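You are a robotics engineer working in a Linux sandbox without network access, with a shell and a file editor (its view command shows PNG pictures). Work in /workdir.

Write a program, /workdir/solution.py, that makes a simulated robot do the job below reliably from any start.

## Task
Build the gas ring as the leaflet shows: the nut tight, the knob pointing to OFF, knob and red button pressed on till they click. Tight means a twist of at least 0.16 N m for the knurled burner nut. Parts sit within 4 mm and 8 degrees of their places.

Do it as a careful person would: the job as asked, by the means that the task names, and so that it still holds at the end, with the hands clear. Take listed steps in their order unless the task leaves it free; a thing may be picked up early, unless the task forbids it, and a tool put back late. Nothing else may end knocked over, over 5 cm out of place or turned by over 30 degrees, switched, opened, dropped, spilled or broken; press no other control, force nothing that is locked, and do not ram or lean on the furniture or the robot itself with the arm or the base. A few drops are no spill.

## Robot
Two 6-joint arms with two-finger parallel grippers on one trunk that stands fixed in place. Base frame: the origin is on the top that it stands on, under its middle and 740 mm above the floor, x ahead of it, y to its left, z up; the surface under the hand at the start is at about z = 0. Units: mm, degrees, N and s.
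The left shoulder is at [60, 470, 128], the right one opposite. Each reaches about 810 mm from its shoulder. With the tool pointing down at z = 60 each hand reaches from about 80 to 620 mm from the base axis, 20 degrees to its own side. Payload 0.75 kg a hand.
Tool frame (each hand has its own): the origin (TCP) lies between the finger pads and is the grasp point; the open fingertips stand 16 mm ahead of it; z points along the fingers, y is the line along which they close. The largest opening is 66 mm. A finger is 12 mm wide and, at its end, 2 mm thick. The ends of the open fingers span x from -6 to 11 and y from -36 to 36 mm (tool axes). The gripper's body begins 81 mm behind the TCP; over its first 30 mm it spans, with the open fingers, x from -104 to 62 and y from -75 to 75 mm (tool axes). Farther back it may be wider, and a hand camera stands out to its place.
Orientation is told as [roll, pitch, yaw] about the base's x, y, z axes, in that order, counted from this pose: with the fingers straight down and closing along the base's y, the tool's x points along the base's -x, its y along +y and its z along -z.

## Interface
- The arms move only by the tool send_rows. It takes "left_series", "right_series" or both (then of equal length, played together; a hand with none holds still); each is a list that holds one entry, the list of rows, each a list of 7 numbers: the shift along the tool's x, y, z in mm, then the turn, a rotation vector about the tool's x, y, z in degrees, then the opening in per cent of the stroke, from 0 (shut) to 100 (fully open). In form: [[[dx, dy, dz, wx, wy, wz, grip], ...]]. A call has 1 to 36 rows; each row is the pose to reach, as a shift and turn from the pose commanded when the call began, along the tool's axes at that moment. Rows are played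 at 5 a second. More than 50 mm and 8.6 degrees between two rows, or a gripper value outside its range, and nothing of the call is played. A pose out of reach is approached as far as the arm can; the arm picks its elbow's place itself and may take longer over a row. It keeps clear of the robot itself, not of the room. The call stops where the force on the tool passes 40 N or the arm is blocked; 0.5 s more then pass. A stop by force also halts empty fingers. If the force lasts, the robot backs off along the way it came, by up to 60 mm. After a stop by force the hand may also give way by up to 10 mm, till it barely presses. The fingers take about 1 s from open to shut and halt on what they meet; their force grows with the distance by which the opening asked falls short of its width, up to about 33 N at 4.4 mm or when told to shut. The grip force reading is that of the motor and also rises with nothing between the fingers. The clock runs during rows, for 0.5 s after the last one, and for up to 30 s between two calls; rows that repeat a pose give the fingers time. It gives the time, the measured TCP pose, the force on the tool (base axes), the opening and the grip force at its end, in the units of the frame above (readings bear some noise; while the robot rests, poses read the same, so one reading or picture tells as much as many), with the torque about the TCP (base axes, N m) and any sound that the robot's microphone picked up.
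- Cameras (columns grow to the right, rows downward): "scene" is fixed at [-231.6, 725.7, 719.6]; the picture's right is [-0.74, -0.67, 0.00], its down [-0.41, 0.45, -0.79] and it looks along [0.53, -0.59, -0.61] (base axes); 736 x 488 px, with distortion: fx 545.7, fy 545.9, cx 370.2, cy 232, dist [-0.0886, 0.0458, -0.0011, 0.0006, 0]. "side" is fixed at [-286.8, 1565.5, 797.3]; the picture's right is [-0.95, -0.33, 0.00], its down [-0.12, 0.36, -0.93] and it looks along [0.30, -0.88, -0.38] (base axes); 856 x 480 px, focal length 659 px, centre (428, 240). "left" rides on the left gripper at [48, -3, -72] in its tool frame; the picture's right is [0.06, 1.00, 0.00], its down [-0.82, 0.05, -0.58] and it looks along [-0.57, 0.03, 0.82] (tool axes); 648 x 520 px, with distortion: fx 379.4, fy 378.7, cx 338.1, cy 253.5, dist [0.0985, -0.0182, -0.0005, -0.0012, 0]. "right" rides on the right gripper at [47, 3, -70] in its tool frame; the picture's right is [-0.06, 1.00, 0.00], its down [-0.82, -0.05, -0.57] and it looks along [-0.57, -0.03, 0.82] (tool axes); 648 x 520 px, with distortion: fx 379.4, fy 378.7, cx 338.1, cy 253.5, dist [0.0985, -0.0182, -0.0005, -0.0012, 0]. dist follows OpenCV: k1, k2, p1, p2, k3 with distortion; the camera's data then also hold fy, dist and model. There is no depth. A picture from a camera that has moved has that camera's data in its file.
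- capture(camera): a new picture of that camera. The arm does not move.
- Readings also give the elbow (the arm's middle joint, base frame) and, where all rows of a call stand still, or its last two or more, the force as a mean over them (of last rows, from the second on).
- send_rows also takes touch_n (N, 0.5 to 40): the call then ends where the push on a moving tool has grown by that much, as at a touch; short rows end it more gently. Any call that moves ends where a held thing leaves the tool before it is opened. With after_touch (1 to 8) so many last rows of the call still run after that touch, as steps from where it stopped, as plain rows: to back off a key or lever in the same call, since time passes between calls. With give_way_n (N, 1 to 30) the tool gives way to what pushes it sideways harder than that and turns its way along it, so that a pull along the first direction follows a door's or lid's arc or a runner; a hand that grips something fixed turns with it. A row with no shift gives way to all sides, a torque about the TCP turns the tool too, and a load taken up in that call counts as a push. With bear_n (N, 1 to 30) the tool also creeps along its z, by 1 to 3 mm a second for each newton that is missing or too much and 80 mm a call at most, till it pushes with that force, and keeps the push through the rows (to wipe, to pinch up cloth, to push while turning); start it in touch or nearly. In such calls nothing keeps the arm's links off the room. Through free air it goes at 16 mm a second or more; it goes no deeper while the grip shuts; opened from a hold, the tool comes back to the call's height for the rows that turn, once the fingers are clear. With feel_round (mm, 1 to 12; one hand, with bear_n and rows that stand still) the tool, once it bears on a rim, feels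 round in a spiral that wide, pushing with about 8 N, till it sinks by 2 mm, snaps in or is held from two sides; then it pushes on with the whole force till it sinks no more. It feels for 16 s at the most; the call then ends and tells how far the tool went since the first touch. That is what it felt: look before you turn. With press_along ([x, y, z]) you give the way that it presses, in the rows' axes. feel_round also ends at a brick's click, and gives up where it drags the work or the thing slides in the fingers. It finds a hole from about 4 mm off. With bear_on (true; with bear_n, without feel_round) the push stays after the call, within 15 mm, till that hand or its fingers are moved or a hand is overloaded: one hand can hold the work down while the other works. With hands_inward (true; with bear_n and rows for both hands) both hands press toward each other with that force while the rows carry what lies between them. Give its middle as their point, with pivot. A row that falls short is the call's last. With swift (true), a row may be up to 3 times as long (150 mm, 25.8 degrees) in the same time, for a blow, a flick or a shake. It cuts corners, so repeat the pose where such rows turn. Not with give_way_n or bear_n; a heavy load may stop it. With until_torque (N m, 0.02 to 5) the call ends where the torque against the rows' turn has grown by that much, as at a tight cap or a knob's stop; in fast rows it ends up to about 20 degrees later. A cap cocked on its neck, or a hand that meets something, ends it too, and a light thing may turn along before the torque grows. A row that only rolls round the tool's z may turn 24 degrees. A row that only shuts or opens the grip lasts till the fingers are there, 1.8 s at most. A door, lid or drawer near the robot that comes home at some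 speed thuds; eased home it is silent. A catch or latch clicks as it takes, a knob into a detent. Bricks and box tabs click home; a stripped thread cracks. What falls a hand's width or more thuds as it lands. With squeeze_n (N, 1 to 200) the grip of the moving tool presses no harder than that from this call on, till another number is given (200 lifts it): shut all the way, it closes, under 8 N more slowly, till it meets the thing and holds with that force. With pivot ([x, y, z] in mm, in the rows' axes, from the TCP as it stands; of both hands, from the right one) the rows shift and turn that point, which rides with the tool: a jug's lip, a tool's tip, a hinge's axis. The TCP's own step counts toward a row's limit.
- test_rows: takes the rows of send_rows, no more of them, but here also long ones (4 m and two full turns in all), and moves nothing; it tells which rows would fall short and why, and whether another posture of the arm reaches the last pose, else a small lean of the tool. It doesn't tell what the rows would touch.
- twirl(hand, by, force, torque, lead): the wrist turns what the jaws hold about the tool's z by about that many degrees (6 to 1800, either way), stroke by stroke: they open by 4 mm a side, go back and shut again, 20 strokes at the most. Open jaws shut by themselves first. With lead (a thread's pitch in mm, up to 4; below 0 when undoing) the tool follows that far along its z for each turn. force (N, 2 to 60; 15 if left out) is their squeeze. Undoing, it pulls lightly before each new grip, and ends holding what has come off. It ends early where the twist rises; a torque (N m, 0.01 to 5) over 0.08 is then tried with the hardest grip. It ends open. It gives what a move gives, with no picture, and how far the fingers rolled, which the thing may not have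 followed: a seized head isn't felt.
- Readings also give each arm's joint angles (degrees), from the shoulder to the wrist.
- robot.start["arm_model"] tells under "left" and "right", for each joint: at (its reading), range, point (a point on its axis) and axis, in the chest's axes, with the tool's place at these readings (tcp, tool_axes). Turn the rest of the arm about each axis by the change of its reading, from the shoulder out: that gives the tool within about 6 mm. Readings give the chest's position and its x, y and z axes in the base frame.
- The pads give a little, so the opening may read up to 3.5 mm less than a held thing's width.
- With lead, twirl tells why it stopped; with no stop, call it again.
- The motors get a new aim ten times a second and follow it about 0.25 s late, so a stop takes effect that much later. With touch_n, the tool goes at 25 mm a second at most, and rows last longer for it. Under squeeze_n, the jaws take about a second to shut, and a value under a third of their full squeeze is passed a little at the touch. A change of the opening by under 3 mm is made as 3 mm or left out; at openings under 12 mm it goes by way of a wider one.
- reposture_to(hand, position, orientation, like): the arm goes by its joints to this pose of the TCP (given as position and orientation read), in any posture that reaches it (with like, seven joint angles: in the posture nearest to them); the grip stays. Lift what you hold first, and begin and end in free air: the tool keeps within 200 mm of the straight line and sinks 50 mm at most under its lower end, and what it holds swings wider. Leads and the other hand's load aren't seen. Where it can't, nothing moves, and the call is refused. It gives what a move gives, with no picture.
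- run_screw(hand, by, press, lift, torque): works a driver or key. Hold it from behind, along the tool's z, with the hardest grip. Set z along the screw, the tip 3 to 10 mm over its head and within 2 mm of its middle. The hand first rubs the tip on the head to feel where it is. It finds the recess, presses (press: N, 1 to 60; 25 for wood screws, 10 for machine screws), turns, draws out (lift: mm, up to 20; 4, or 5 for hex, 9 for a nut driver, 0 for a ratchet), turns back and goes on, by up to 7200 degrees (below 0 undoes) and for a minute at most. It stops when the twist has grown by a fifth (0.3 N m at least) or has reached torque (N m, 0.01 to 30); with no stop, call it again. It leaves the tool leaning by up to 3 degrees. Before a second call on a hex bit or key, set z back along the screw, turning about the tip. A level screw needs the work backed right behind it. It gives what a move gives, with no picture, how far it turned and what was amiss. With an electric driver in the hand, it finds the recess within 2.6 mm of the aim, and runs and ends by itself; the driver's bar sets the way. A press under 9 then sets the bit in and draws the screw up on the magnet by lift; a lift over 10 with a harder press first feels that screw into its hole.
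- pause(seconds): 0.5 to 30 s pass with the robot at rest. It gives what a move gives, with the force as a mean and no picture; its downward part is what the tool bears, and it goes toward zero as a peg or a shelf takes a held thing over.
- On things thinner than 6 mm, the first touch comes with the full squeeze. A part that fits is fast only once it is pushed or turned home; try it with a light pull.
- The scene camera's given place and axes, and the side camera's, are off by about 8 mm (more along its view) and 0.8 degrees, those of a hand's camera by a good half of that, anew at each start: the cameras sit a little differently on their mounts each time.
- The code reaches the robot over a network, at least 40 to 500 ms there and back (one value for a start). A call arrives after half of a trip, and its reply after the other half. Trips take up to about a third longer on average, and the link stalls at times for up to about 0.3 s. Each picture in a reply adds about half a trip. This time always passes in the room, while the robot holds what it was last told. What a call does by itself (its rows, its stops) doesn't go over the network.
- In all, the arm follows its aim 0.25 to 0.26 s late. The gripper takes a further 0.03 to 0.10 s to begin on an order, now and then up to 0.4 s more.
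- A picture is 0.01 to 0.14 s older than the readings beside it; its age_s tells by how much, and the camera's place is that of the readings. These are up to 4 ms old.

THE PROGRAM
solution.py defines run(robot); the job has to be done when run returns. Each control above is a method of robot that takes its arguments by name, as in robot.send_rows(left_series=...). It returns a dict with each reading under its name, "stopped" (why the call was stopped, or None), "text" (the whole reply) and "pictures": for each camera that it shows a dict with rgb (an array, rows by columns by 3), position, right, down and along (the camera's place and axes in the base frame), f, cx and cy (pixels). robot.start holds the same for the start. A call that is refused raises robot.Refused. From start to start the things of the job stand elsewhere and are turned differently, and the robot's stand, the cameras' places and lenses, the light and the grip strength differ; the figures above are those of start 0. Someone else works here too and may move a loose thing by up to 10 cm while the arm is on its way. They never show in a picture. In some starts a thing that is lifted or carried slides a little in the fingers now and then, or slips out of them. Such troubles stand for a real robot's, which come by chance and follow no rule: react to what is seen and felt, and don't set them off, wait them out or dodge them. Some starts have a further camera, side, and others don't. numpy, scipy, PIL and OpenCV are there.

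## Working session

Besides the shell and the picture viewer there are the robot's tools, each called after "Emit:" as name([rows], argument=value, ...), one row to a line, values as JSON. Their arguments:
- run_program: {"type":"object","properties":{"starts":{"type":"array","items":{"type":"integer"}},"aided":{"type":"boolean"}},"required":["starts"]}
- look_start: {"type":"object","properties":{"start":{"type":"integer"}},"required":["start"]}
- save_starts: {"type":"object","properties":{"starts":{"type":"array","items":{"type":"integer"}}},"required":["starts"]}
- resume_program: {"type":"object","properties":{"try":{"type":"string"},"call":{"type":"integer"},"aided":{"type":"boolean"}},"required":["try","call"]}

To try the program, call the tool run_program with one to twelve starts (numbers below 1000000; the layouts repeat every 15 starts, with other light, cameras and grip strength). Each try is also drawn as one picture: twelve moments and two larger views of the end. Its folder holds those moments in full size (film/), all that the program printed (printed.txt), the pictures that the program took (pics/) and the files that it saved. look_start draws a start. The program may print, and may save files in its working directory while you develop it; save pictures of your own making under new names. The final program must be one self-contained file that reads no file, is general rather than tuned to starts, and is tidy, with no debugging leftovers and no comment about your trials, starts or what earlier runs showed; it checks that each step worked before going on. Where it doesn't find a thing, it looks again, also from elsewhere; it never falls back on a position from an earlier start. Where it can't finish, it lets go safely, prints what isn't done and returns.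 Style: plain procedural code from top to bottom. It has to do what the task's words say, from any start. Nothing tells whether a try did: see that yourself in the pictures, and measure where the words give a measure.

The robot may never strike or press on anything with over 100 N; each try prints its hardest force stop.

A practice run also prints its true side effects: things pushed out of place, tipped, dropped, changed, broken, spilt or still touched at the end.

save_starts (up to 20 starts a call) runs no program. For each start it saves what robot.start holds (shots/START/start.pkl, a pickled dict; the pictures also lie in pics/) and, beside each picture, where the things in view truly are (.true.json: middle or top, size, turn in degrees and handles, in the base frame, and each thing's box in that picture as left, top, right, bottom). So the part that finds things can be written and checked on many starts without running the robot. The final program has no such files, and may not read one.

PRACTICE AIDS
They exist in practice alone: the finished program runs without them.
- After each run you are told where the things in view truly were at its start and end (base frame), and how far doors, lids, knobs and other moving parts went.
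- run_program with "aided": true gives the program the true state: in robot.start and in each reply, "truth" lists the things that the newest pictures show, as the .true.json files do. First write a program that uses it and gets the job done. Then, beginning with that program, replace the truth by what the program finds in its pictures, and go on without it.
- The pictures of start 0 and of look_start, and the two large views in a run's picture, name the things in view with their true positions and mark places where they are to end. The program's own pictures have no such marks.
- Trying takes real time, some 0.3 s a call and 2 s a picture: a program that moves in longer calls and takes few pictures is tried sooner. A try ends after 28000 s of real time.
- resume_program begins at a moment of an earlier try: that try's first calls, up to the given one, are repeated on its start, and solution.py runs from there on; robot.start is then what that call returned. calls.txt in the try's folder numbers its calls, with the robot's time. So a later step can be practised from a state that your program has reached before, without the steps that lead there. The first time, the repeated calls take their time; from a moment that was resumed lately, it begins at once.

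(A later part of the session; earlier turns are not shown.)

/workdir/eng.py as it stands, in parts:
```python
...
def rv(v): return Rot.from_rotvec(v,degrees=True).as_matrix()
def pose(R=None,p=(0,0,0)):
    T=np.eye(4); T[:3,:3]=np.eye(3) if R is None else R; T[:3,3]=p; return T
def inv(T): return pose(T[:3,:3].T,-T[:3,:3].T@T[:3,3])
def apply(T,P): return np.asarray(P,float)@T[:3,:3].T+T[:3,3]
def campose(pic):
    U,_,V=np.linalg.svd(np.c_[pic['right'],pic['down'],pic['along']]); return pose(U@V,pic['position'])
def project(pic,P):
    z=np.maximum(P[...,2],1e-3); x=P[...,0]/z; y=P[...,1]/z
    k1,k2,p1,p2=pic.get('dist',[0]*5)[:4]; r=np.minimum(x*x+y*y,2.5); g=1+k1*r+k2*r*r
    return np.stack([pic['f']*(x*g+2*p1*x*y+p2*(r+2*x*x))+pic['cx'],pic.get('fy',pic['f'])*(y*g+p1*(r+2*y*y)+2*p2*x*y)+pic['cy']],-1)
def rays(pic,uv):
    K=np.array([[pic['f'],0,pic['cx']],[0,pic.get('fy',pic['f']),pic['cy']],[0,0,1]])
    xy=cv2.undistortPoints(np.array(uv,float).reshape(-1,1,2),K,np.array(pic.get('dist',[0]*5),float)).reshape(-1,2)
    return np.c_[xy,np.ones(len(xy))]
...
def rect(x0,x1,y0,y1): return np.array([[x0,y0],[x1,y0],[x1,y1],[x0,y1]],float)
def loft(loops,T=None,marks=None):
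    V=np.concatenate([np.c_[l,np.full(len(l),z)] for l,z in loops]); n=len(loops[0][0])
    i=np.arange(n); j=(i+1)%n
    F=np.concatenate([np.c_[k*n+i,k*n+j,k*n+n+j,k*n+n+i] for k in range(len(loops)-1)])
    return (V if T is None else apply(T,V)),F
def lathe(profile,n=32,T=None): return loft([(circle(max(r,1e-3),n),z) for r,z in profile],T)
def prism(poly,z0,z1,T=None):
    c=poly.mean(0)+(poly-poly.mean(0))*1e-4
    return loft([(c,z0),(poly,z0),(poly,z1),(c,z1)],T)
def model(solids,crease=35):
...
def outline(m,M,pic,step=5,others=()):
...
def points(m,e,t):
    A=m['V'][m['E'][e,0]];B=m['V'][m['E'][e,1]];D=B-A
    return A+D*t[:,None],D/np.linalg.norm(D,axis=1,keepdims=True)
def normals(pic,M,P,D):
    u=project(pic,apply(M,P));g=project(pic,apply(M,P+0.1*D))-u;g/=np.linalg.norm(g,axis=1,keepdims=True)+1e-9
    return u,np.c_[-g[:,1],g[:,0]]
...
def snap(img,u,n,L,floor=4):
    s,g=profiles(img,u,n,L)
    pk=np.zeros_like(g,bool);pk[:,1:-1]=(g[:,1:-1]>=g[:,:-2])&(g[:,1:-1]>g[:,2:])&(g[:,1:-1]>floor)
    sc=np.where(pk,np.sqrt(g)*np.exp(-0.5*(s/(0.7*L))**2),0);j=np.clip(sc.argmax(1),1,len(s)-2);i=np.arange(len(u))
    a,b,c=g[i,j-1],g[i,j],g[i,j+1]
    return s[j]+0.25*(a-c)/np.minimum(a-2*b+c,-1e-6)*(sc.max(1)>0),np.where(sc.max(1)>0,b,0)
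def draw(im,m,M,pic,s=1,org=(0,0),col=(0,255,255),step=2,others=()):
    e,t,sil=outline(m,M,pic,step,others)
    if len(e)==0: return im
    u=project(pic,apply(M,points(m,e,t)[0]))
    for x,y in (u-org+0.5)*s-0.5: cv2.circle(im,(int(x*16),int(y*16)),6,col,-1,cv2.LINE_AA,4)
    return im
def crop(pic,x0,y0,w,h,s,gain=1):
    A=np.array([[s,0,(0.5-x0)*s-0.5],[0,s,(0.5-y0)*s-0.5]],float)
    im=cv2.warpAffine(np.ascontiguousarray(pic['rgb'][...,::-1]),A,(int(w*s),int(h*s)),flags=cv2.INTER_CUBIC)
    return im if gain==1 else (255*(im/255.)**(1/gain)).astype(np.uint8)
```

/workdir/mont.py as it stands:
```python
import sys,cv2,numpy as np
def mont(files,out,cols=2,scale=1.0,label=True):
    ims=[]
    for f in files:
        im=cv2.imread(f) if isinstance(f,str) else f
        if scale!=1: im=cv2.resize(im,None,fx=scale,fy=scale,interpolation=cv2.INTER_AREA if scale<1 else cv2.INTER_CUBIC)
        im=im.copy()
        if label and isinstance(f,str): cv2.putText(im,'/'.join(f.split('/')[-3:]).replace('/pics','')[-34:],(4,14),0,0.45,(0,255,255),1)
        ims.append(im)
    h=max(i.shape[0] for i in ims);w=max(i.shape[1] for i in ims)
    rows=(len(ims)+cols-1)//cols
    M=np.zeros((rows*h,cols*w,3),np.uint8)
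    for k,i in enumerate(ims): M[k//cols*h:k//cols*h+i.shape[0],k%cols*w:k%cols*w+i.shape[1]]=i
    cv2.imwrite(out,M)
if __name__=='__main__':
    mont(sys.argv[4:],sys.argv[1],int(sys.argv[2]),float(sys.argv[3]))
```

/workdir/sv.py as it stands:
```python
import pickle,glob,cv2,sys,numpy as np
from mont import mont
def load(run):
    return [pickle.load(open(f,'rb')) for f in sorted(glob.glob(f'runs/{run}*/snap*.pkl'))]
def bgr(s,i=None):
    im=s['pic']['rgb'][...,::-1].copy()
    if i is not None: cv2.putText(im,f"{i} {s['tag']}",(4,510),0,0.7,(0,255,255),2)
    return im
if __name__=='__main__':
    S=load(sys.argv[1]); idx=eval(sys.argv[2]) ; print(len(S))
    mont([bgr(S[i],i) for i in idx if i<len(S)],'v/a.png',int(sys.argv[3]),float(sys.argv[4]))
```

View /workdir/v/a.png

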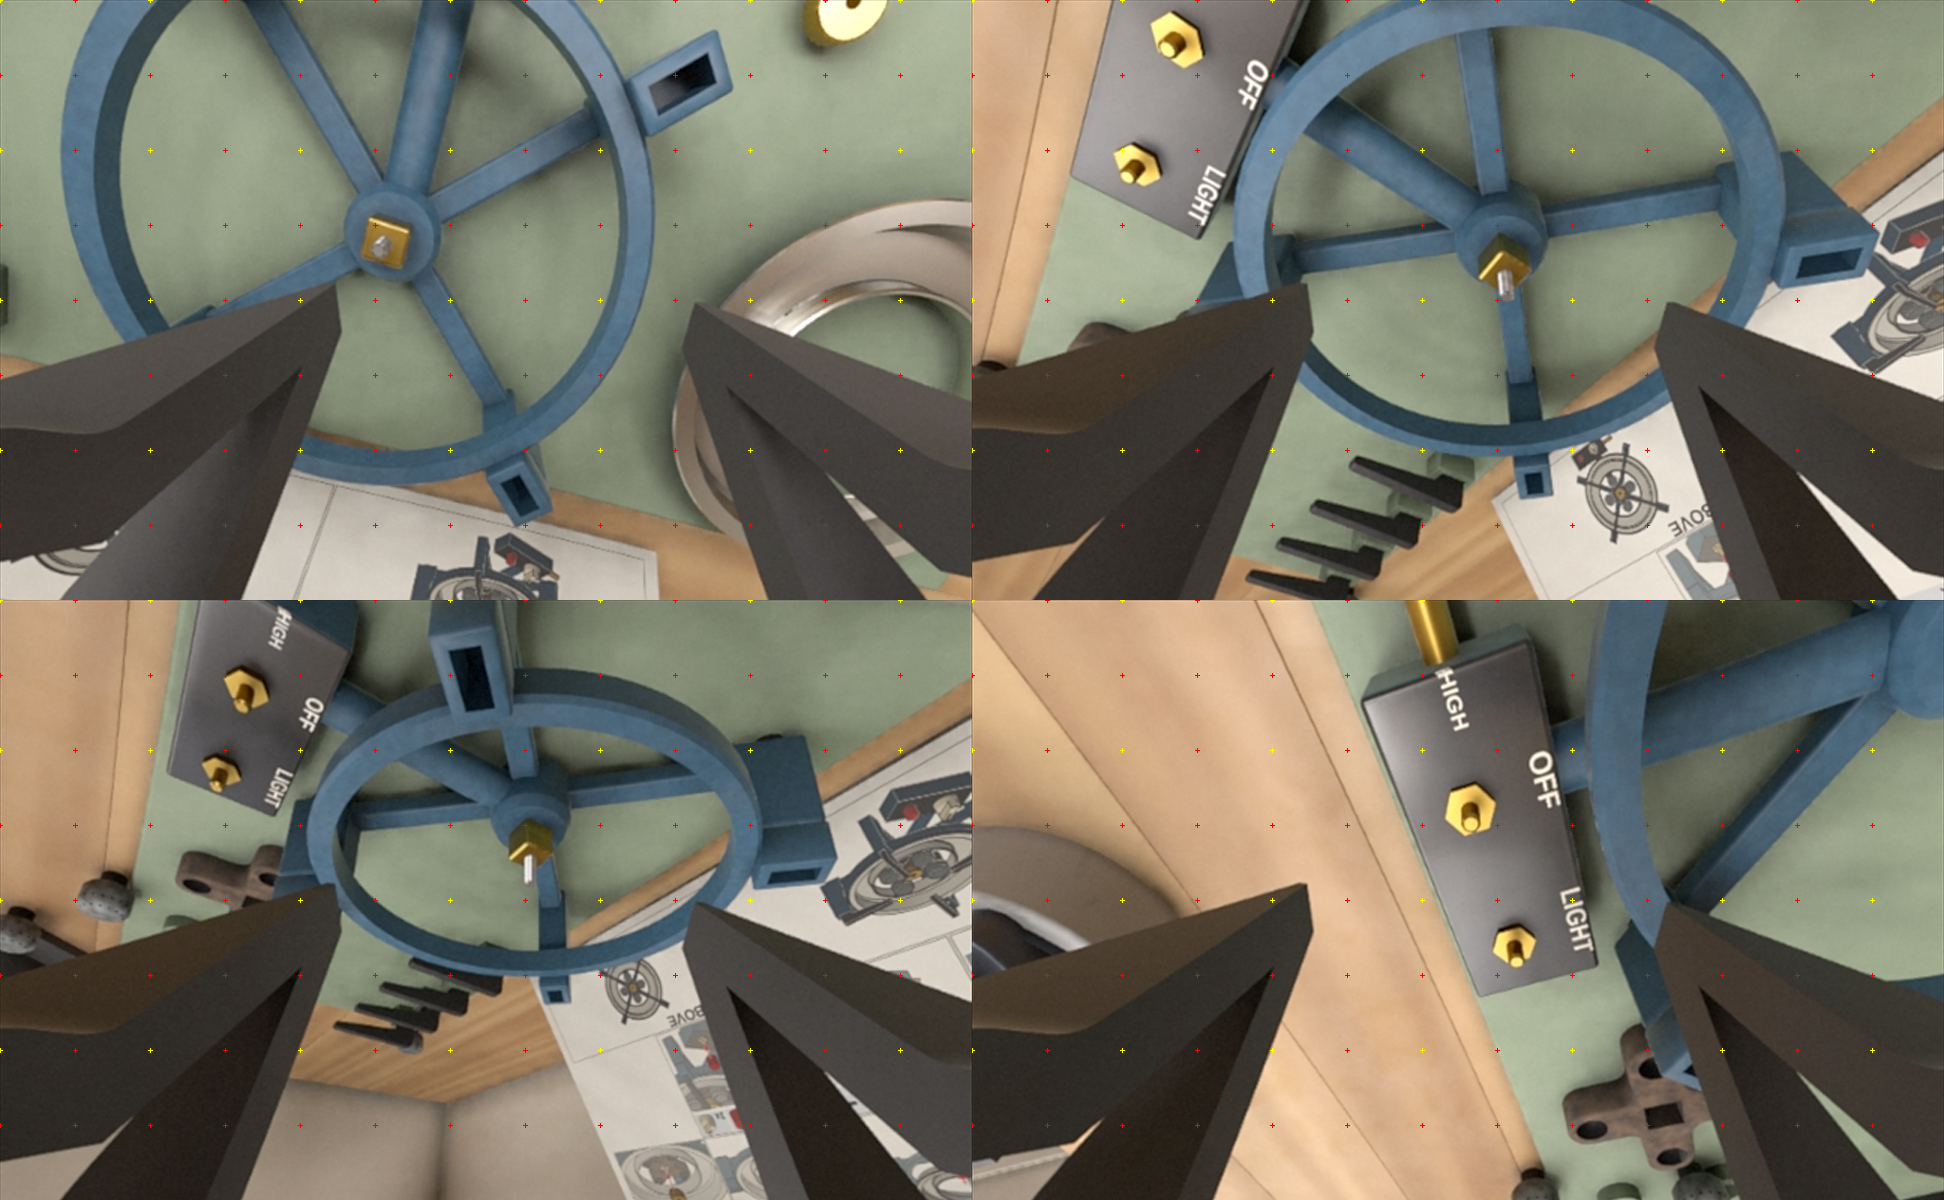

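```bash
cd /workdir; cat > t4.py <<'E'
from eng import *
from sv import *
from scipy.optimize import least_squares
np.set_printoptions(precision=1,suppress=True,linewidth=200)
S=load('005')
names=dict(r0=108,r1=143,w=9.5,h0=114,h1=136,hw=5,pz=50,pw=8,sz=68,bx0=-163,bx1=-117,by0=-66,by1=40,bz=30,kx=-143,ky=0,kz=45,ly=-45,Ro=107,Ri=97,Rz=68)
def sock(a,r,t): return rv([0,0,a])@np.array([r,t,80])
obs={4:[(lambda p:sock(135,p['r0'],p['w']),628,77),(lambda p:sock(135,p['r1'],p['w']),716,30),(lambda p:sock(135,p['r1'],-p['w']),733,90),(lambda p:sock(135,p['r0'],-p['w']),648,136),
 (lambda p:sock(135,p['h0'],p['hw']),648,88),(lambda p:sock(135,p['h1'],p['hw']),707,52),(lambda p:sock(135,p['h1'],-p['hw']),718,81),(lambda p:sock(135,p['h0'],-p['hw']),659,117),
 (lambda p:sock(45,p['r0'],-p['w']),487,476),(lambda p:sock(45,p['r0'],p['w']),527,456),(lambda p:sock(45,p['r1'],p['w']),551,510),(lambda p:sock(45,p['r1'],-p['w']),516,526),
 (lambda p:[-p['pw'],-p['pw'],p['pz']],368,216),(lambda p:[-p['pw'],p['pw'],p['pz']],410,226),(lambda p:[p['pw'],p['pw'],p['pz']],402,270),(lambda p:[p['pw'],-p['pw'],p['pz']],360,261),(lambda p:[0,0,p['sz']],380,246)],
0:[(lambda p:sock(45,p['r1'],p['w']),1877-972,232),(lambda p:sock(45,p['r1'],-p['w']),1864-972,276),(lambda p:sock(45,p['r0'],-p['w']),1782-972,287),(lambda p:sock(-45,p['r1'],p['w']),1551-972,496),(lambda p:sock(-45,p['r1'],-p['w']),1518-972,498),
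 (lambda p:[0,0,p['sz']],1506-972,292),(lambda p:[p['bx0'],p['by0'],p['bz']],1071-972,175),(lambda p:[p['bx1'],p['by0'],p['bz']],1199-972,239),(lambda p:[p['kx'],p['ky'],p['kz']],1168-972,52),(lambda p:[p['kx'],p['ly'],p['kz']],1128-972,176)],
3:[(lambda p:sock(135,p['r1'],p['w']),430,31),(lambda p:sock(135,p['r1'],-p['w']),495,27),(lambda p:sock(135,p['r0'],-p['w']),504,123),(lambda p:sock(135,p['r0'],p['w']),449,126),(lambda p:sock(45,p['r1'],p['w']),836,256),(lambda p:sock(45,p['r1'],-p['w']),823,284),(lambda p:sock(45,p['r0'],-p['w']),753,290),(lambda p:sock(-45,p['r1'],p['w']),570,403),(lambda p:sock(-45,p['r1'],-p['w']),542,403),
 (lambda p:[0,0,p['sz']],529,280),(lambda p:[p['bx0'],p['by0'],p['bz']],167,172),(lambda p:[p['bx1'],p['by0'],p['bz']],275,215),(lambda p:[p['bx1'],p['by1'],p['bz']],350,49),(lambda p:[p['kx'],p['ky'],p['kz']],241,107),(lambda p:[p['kx'],p['ly'],p['kz']],217,188)],
10:[(lambda p:[p['bx0'],p['by0'],p['bz']],1479-972,396),(lambda p:[p['bx1'],p['by0'],p['bz']],1598-972,365),(lambda p:[p['bx1'],p['by1'],p['bz']],1532-972,42),(lambda p:[p['bx0'],p['by1'],p['bz']],1364-972,104),(lambda p:[p['kx'],p['ky'],p['kz']],1470-972,222),(lambda p:[p['kx'],p['ly'],p['kz']],1517-972,359),(lambda p:sock(-135,p['r1'],-p['w']),1667-972,475)]}
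ringobs={4:[('Ro',62,150),('Ro',654,210),('Ri',94,165),('Ro',400,485),('Ri',400,463),('Ro',570,20)],0:[('Ro',1235-972,215),('Ri',1262-972,215),('Ro',1785-972,200),('Ri',1755-972,205),('Ro',1480-972,457),('Ri',1480-972,441)],3:[('Ro',307,225),('Ri',332,228),('Ro',762,232),('Ri',737,232),('Ro',540,376),('Ri',540,368),('Ri',560,126),('Ro',560,104)]}
K=list(names);ids=list(obs)
TS=pose(None,[330,20,8])
def f(x):
    p=dict(zip(K,x));r=[]
    for n,i in enumerate(ids):
        d=x[len(K)+6*n:][:6];pic=S[i]['pic'];C=campose(pic)@pose(rv(d[:3]),d[3:]);M=inv(C)@TS
        for fn,u,v in obs[i]: r+=list(project(pic,apply(M,fn(p)))-np.array([u,v])/1.5+0.17)
        for k,u,v in ringobs.get(i,[]):
            Mi=inv(M);d3=Mi[:3,:3]@rays(pic,[[u/1.5,v/1.5]])[0];P=Mi[:3,3]+d3*(p['Rz']-Mi[2,3])/d3[2];r.append((np.hypot(*P[:2])-p[k])*1.5)
        r+=list(d[:3]/4)+list(d[3:]/8)
    r.append(((p['r1']+p['w'])/2**.5-108.3)*3)
    return np.array(r)
s=least_squares(f,np.r_[list(names.values()),np.zeros(24)],loss='soft_l1')
print({k:round(float(v),1) for k,v in zip(K,s.x)});print(s.x[len(K):].reshape(-1,6));print(np.abs(s.fun).mean(),np.abs(s.fun).max())
E
python3 t4.py
```

```text
{'r0': 111.6, 'r1': 143.0, 'w': 9.9, 'h0': 116.7, 'h1': 138.9, 'hw': 5.0, 'pz': 55.3, 'pw': 9.1, 'sz': 67.9, 'bx0': -167.4, 'bx1': -116.1, 'by0': -86.0, 'by1': 32.4, 'bz': 22.7, 'kx': -146.2, 'ky': -4.1, 'kz': 41.1, 'ly': -59.2, 'Ro': 112.2, 'Ri': 101.5, 'Rz': 71.5}
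[[ -2.2   4.2  -3.5 -10.4  -4.4 -18.9]
 [ -0.3   5.2  -1.7 -12.2  -0.  -17. ]
 [ -0.5   3.8  -0.9 -10.2  -2.7 -20.3]
 [  2.5   5.2  -1.2 -13.    5.7  -7.7]]
0.8974339646313573 6.583947095131684
```

```bash
cd /workdir; cat > mdl.py <<'E'
from eng import *
from types import SimpleNamespace as NS
Z=lambda a,p=(0,0,0): pose(rv([0,0,a]),p)
def box(x0,x1,y0,y1,z0,z1,T=None): return prism(rect(x0,x1,y0,y1),z0,z1,T)
STAND=dict(r0=111.6,r1=143.,w=9.9,h0=116.7,h1=138.9,hw=5.,pz=55.3,pw=9.,sz=68,sr=3,bx0=-166,bx1=-116,by0=-83,by1=35,bz=24,kx=-145,ky=0,kz=41,lx=-145,ly=-56,lz=41,kr=3,lr=3,hr=9,hz=28,Ro=112,Ri=101.5,Rz=71.5,Rb=58,
  hubr=22,hubz=34,spw=6,spz=22,spb=10,lg0=100,lgw=7,lg1=140,tz=16,tr=10,sb=50,iy=70,ir=5.5,ix=-141,iz=12,top=80)
def stand(p):
    p=NS(**p);s=[lathe([(p.Ri,p.Rb),(p.Ro,p.Rb),(p.Ro,p.Rz),(p.Ri,p.Rz),(p.Ri,p.Rb)],96)]
    for a in(45,135,225,315):
        o=rect(p.r0,p.r1,-p.w,p.w);h=rect(p.h0,p.h1,-p.hw,p.hw)
        s+=[loft([(o,p.sb),(o,p.top),(h,p.top),(h,p.sb)],Z(a)),box(p.lg0,p.lg1,-p.lgw,p.lgw,0,p.Rb,Z(a)),box(15,p.lg0+1,-p.spw,p.spw,p.spb,p.spz,Z(a))]
    s+=[lathe([(p.hubr,8),(p.hubr,p.hubz),(0,p.hubz)]),box(-p.pw,p.pw,-p.pw,p.pw,p.hubz,p.pz),lathe([(p.sr,p.pz),(p.sr,p.sz),(0,p.sz)],16),
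        box(p.bx0,p.bx1,p.by0,p.by1,0,p.bz),lathe([(p.tr,15),(p.tr,120)],24,pose(rv([0,-90,0]),[0,0,p.tz])),
        lathe([(p.ir,p.by1),(p.ir,p.iy),(0,p.iy)],16,pose(rv([-90,0,0]),[p.ix,0,p.iz]))]
    for x,y,z,r in((p.kx,p.ky,p.kz,p.kr),(p.lx,p.ly,p.lz,p.lr)):
        s+=[lathe([(r,p.hz),(r,z),(0,z)],16,Z(0,[x,y,0])),lathe([(p.hr,p.bz),(p.hr,p.hz),(0,p.hz)],6,Z(0,[x,y,0]))]
    return s
E
cat > ba.py <<'E'
from mdl import *
from sv import *
from scipy.optimize import least_squares
np.set_printoptions(precision=1,suppress=True,linewidth=200)
def fmask(pic):
    g=cv2.GaussianBlur(pic['rgb'],(0,0),1.5).astype(int);m=np.zeros(g.shape[:2],np.uint8)
    for P in([[-10,240],[60,228],[226,172],[245,220],[150,530],[-10,530]],[[660,235],[455,150],[430,215],[570,530],[660,530]]) if pic['h']=='left' and 0 else ([[-10,225],[205,150],[242,165],[242,225],[150,530],[-10,530]],[[660,205],[480,150],[445,165],[435,215],[560,530],[660,530]]):
        cv2.fillPoly(m,[np.array(P)],1)
    return m
def prep(s):
    pic=s['pic'];pic['h']=s['h']
    if 'img' not in pic:
        pic['img']=cv2.GaussianBlur(pic['rgb'].astype(np.float32),(0,0),0.6);pic['mask']=fmask(pic)
    return pic
def samples(m,M,pic,step=5,others=()):
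    e,t,sil=outline(m,M,pic,step,others);P,D=points(m,e,t);u,n=normals(pic,M,P,D)
    k=pic['mask'][u[:,1].astype(int),u[:,0].astype(int)]==0
    return e[k],t[k],P[k],D[k],u[k],n[k]
def orient_maps(pic,blur=2):
    im=cv2.GaussianBlur(pic['img'],(0,0),1);gx=cv2.Sobel(im,cv2.CV_32F,1,0)/8;gy=cv2.Sobel(im,cv2.CV_32F,0,1)/8
    mag=np.sqrt((gx*gx+gy*gy).sum(2));out=[]
    for a in np.arange(8)*np.pi/8:
        d=np.linalg.norm(gx*np.cos(a)+gy*np.sin(a),axis=2)
        r=((d/(mag+1e-3))**4*mag/(mag+3)*(1-pic['mask'])).astype(np.float32)
        out.append(cv2.GaussianBlur(r,(0,0),blur))
    return np.array(out)
def coarse(m,M,pic,rng=50,rolls=(-4,-2,0,2,4),scales=(0.94,0.97,1,1.03,1.06)):
    O=np.pad(orient_maps(pic),((0,0),(150,150),(150,150)),constant_values=0.05);e,t,P,D,u,n=samples(m,M,pic,8)
    b=np.round(np.arctan2(n[:,1],n[:,0])/(np.pi/8)).astype(int)%8;c=u.mean(0);best=(-1,)
    for ro in rolls:
        for sc in scales:
            v=(u-c)@rv([0,0,ro])[:2,:2].T*sc+c;acc=0
            for (x,y),k in zip(np.round(v).astype(int)+150,b): acc=acc+O[k,y-rng:y+rng+1:2,x-rng:x+rng+1:2]
            j=np.unravel_index(acc.argmax(),acc.shape)
            if acc[j]>best[0]: best=(acc[j],v+np.array(j[::-1])*2-rng)
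    return solve(M,pic,P,None,best[1])
def solve(M,pic,P,n,tgt,M0=None,sr=4,st=8,c=None):
    "twist about the object's centroid"
    M0=M if M0 is None else M0;ctr=P.mean(0)
    X=lambda d:M0@pose(None,ctr)@pose(rv(d[:3]),d[3:])@pose(None,-ctr)
    d0=pose(None,-ctr)@inv(M0)@M@pose(None,ctr);x0=np.r_[Rot.from_matrix(d0[:3,:3]).as_rotvec(degrees=True),d0[:3,3]]
    def f(d):
        r=project(pic,apply(X(d),P))-tgt
        return np.r_[r.ravel()/3 if n is None else (r*n).sum(1),d[:3]/sr,d[3:]/st]
    return X(least_squares(f,x0,loss='cauchy',f_scale=c or 3,max_nfev=15).x)
def refine(m,M,pic,Ls=(8,6,4,3,3),step=5,sr=4,st=8):
    M0=M
    for L in Ls:
        e,t,P,D,u,n=samples(m,M,pic,step);o,g=snap(pic['img'],u,n,L);k=g>0
        M=solve(M,pic,P[k],n[k],(u+n*o[:,None])[k],M0,sr,st,L/4)
    return M,((np.abs(o)<1)&k).mean()
def bundle(build,p,free,views,Ms,Ls=(4,3,2),step=4,fixpose=False,floor=4,crease=35,psig=3):
    for L in Ls:
        m=model(build(p),crease);J=[]
        for k in free: J.append((np.concatenate([v for v,f in build({**p,k:p[k]+0.01})])-m['V'])/0.01)
        J=np.array(J);nf=len(free);N=nf+6*len(views);rowsA=[];rowsb=[]
        for i,(pic,M) in enumerate(zip(views,Ms)):
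            e,t,P,D,u,n=samples(m,M,pic,step);o,g=snap(pic['img'],u,n,L,floor);k=g>0;e,t,P,u,n,o=e[k],t[k],P[k],u[k],n[k],o[k]
            G=np.stack([((project(pic,apply(M,P+0.01*a))-u)*n).sum(1)/0.01 for a in np.eye(3)],1)
            dP=J[:,m['E'][e,0]]*(1-t[:,None])+J[:,m['E'][e,1]]*t[:,None]
            A=np.zeros((len(e),N));A[:,:nf]=(dP*G).sum(2).T;A[:,nf+6*i:nf+6*i+6]=np.c_[np.cross(P,G)*np.pi/180,G]
            rowsA.append(A);rowsb.append(o)
        A=np.concatenate(rowsA);b=np.concatenate(rowsb);x=np.zeros(N);pr=np.r_[np.full(nf,1/psig**2),np.full(N-nf,1e4 if fixpose else 0.05)]
        for it in range(8):
            w=1/(1+((A@x-b)/(L/4))**2);H=A.T@(A*w[:,None])+np.diag(pr);x=np.linalg.solve(H,A.T@(w*b))
        p={**p,**{k:p[k]+x[j] for j,k in enumerate(free)}}
        Ms=[M@pose(rv(x[nf+6*i:][:3]),x[nf+6*i+3:][:3]) for i,M in enumerate(Ms)]
    sd=np.sqrt(np.diag(np.linalg.inv(H)))[:nf]
    print(' '.join(f'{k}={p[k]:.2f}'+('?' if s>0.3 else '') for k,s in zip(free,sd)),'med',np.median(np.abs(A@x-b)).round(2))
    return p,Ms
E
cat > t5.py <<'E'
from ba import *
S=load('005');m=model(stand(STAND));TS=pose(None,[330,20,8])
ids=list(range(17))+list(range(33,39));Ms=[]
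for i in ids:
    pic=prep(S[i]);M0=inv(campose(pic))@TS
    M=coarse(m,M0,pic);M,q=refine(m,M,pic);Ms.append(M)
    d=M0@inv(M);print(i,round(q,2),Rot.from_matrix(d[:3,:3]).as_rotvec(degrees=True),d[:3,3])
pickle.dump((ids,Ms),open('v/Ms.pkl','wb'))
mont([draw(bgr(S[i],i),m,M,S[i]['pic']) for i,M in zip(ids,Ms)],'v/a.png',5,0.55)
E
time python3 t5.py
```

```text
0 0.22 [0. 0. 0.] [-0.  0.  0.]
1 0.24 [ 0. -0.  0.] [-0.  0.  0.]
2 0.23 [0. 0. 0.] [ 0. -0. -0.]
3 0.21 [-0.  0. -0.] [-0. -0. -0.]
4 0.24 [ 0. -0. -0.] [ 0. -0.  0.]
5 0.22 [ 0.  0. -0.] [-0.  0.  0.]
6 0.17 [-0. -0. -0.] [ 0.  0. -0.]
7 0.23 [-0.  0. -0.] [-0. -0.  0.]
8 0.19 [ 0.  0. -0.] [ 0. -0. -0.]
9 0.12 [-0.  0. -0.] [-0.  0. -0.]
10 0.18 [ 0. -0. -0.] [ 0. -0. -0.]
11 0.17 [-0. -0.  0.] [ 0. -0. -0.]
12 0.15 [ 0. -0.  0.] [ 0.  0. -0.]
13 0.16 [-0. -0. -0.] [ 0. -0.  0.]
14 0.19 [ 0. -0. -0.] [-0.  0. -0.]
15 0.19 [-0.  0. -0.] [-0. -0. -0.]
16 0.26 [-0. -0. -0.] [ 0. -0. -0.]
33 0.2 [ 0.  0. -0.] [-0.  0.  0.]
34 0.19 [ 0. -0. -0.] [0. 0. 0.]
35 0.19 [ 0. -0.  0.] [ 0. -0. -0.]
36 0.22 [0. 0. 0.] [-0.  0. -0.]
37 0.23 [ 0.  0. -0.] [-0.  0.  0.]
38 0.21 [-0. -0. -0.] [ 0. -0. -0.]
real	0m9.721s
user	0m15.498s
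sys	0m0.674s
```

View /workdir/v/a.png

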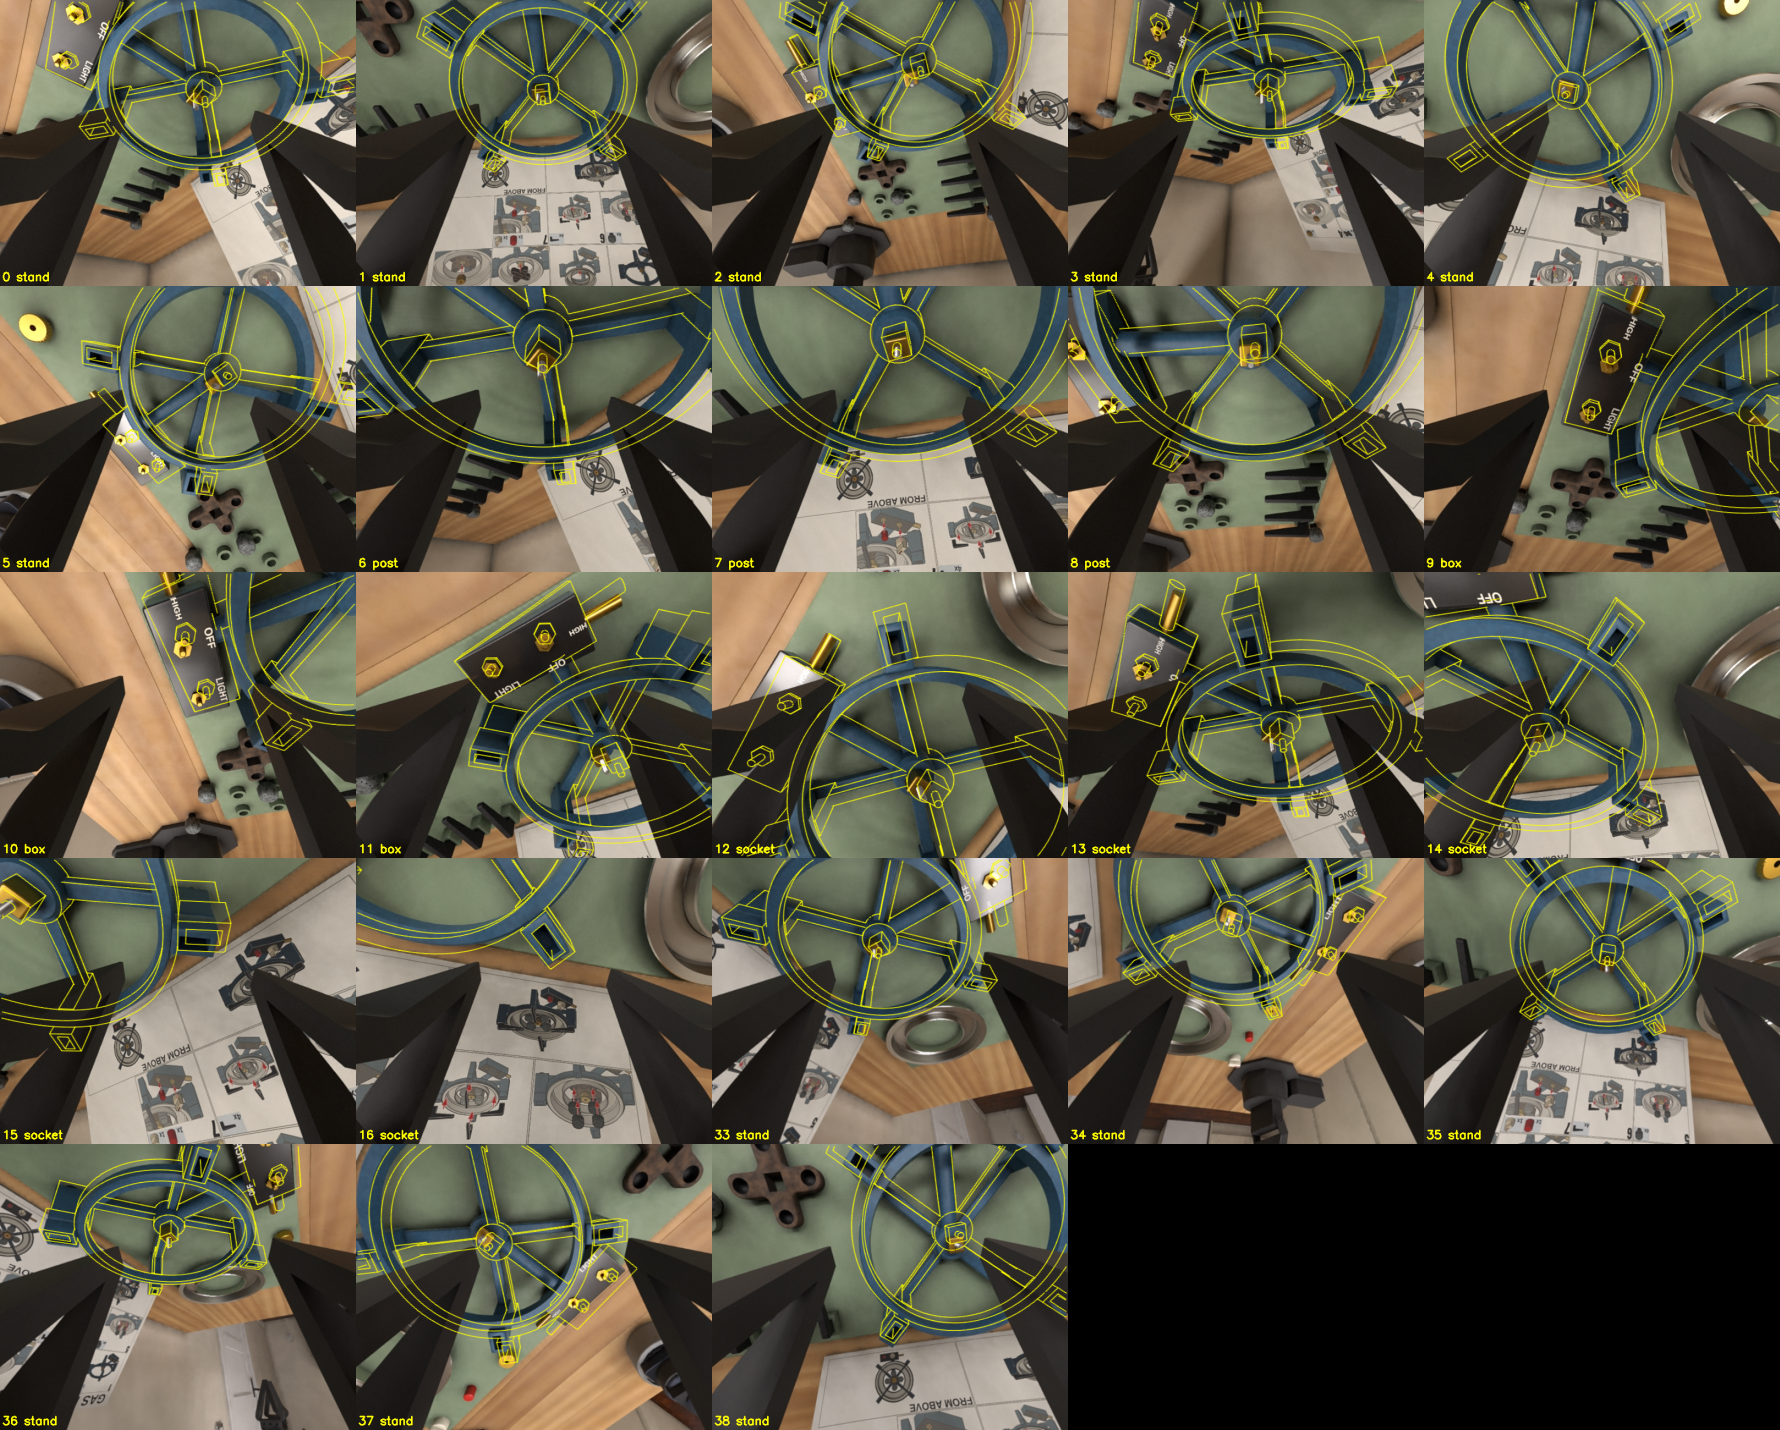

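```bash
cd /workdir; python3 - <<'E'
s=open('ba.py').read()
a=s.index('    return X(least_squares(');b=s.index('def refine')
s=s[:a]+'''    x=x0;c=c or 3
    for it in range(6):
        r=f(x);J=np.stack([(f(x+0.01*a)-r)/0.01 for a in np.eye(6)],1);w=1/(1+(r/c)**2) if n is not None else np.ones(len(r));w[-6:]=1
        x=x-np.linalg.solve(J.T@(J*w[:,None]),J.T@(w*r))
    return X(x)
'''+s[b:]
open('ba.py','w').write(s)
E
cat >> t5.py <<'E'
views=[prep(S[i]) for i in ids]
p=STAND
free=[k for k in p if k not in('top','r1')]
for it in range(3):
    p,Ms=bundle(stand,p,free,views,Ms,(6,4,3))
    m=model(stand(p))
    for n,(i,pic) in enumerate(zip(ids,views)):
        M0=inv(campose(pic))@TS
        A=refine(m,coarse(m,M0,pic),pic);B=refine(m,Ms[n],pic);Ms[n]=max(A,B,key=lambda x:x[1])[0]
        if it==2:
            d=M0@inv(Ms[n]);print(i,round(A[1],2),round(B[1],2),Rot.from_matrix(d[:3,:3]).as_rotvec(degrees=True),d[:3,3])
pickle.dump((ids,Ms,p),open('v/Ms.pkl','wb'))
mont([draw(crop(S[i]['pic'],0,0,648,400,1.5,1.3),m,Ms[ids.index(i)],S[i]['pic'],1.5,step=4) for i in (3,13,11,36)],'v/a.png',2)
E
sed -i '/^    d=M0@inv(M);print/d' t5.py; export OMP_NUM_THREADS=1; time python3 t5.py
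```

```text
r0=111.33 w=9.99 h0=116.35 h1=138.08 hw=5.12 pz=53.41 pw=8.75 sz=67.34 sr=2.98 bx0=-167.36 bx1=-117.69 by0=-81.70 by1=36.26 bz=27.80 kx=-146.17 ky=0.34 kz=43.22 lx=-146.52 ly=-55.81 lz=42.89? kr=2.77 lr=2.44 hr=6.96 hz=32.41 Ro=111.98 Ri=101.23 Rz=72.11 Rb=56.31 hubr=22.71 hubz=29.16 spw=6.58 spz=17.84 spb=7.57 lg0=101.26 lgw=8.36 lg1=142.74 tz=17.67 tr=10.23 sb=54.17 iy=70.20 ir=4.94 ix=-142.57 iz=11.86 med 0.56
r0=111.43 w=10.04 h0=116.48 h1=138.21 hw=5.13 pz=52.37 pw=8.73 sz=69.37 sr=2.97 bx0=-168.00 bx1=-118.38 by0=-79.79 by1=37.74 bz=30.81 kx=-146.95 ky=-0.25 kz=44.95 lx=-147.33 ly=-55.99 lz=44.88 kr=2.66 lr=2.41 hr=8.18 hz=35.24 Ro=111.89 Ri=101.37 Rz=71.92 Rb=55.77 hubr=22.77 hubz=28.48 spw=6.72 spz=16.70 spb=6.69 lg0=104.07 lgw=9.26 lg1=142.51 tz=17.79 tr=10.47 sb=56.42 iy=72.09 ir=5.49 ix=-142.90 iz=14.88 med 0.4
r0=111.49 w=10.03 h0=116.49 h1=138.17 hw=5.11 pz=52.29 pw=8.71 sz=69.73 sr=2.94 bx0=-167.47 bx1=-118.34 by0=-79.49 by1=38.10 bz=31.62 kx=-146.82 ky=-0.10 kz=45.40 lx=-146.99 ly=-55.64 lz=45.75 kr=2.75 lr=2.51 hr=8.32 hz=35.57 Ro=111.78 Ri=101.36 Rz=71.93 Rb=55.71 hubr=22.76 hubz=28.54 spw=6.72 spz=16.72 spb=6.66 lg0=107.72 lgw=9.58 lg1=142.30 tz=17.85 tr=10.49 sb=57.52 iy=72.20 ir=5.55 ix=-142.61 iz=15.39 med 0.38
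0 0.8 0.81 [-0.4  4.9 -1.6] [-11.3  -1.3 -18.1]
1 0.83 0.83 [-2.3  4.  -3. ] [-11.3  -4.7 -20.4]
2 0.86 0.85 [ 1.7  4.7 -2.6] [ -9.3   2.8 -19. ]
3 0.78 0.78 [-0.4  3.5 -1.3] [ -8.2  -1.8 -20.7]
4 0.81 0.88 [-2.2  4.  -3.6] [ -9.1  -5.4 -17.5]
5 0.38 0.84 [ 2.1  4.8 -3. ] [ -9.5   5.1 -19.6]
6 0.77 0.77 [-0.3  4.1 -1.4] [ -9.5  -1.3 -15.5]
7 0.85 0.84 [-2.2  4.1 -2.3] [-10.8  -4.5 -17. ]
8 0.49 0.84 [ 1.4  4.7 -2. ] [ -8.5   2.  -15.4]
9 0.41 0.64 [-0.1  4.5 -1.5] [-13.2  -2.  -16.3]
10 0.52 0.78 [ 0.7  4.3 -1.6] [-11.4  -0.7 -14.8]
11 0.35 0.44 [ 2.4  2.9 -3.2] [ -7.3   7.  -14.7]
12 0.81 0.81 [-0.4  5.7 -2.7] [-12.2  -3.4 -15.6]
13 0.6 0.82 [-0.3  4.2 -1.4] [ -9.4  -3.9 -17.9]
14 0.52 0.56 [-1.4  2.9 -2.1] [ -2.1  -3.3 -17. ]
15 0.81 0.8 [-0.5  4.4 -1.4] [ -5.7  -0.6 -16.3]
16 0.67 0.68 [ 0.2  2.5 -3.1] [ -2.5   4.2 -10.4]
33 0.78 0.78 [0.2 4.  0.5] [-11.6   0.5  -9.6]
34 0.83 0.82 [-3.3  3.7 -1.6] [ -8.8  -4.3 -11.6]
35 0.85 0.85 [ 3.6  3.6 -1.6] [-15.7   7.9  -7.4]
36 0.77 0.77 [0.2 2.1 1.6] [-10.    1.3 -10.1]
37 0.6 0.8 [-3.7  3.4 -2.2] [-5.1 -9.6 -6.6]
38 0.68 0.81 [ 4.1  3.4 -2.6] [-16.3  12.2  -8.7]
real	0m46.118s
user	0m44.529s
sys	0m1.058s
```

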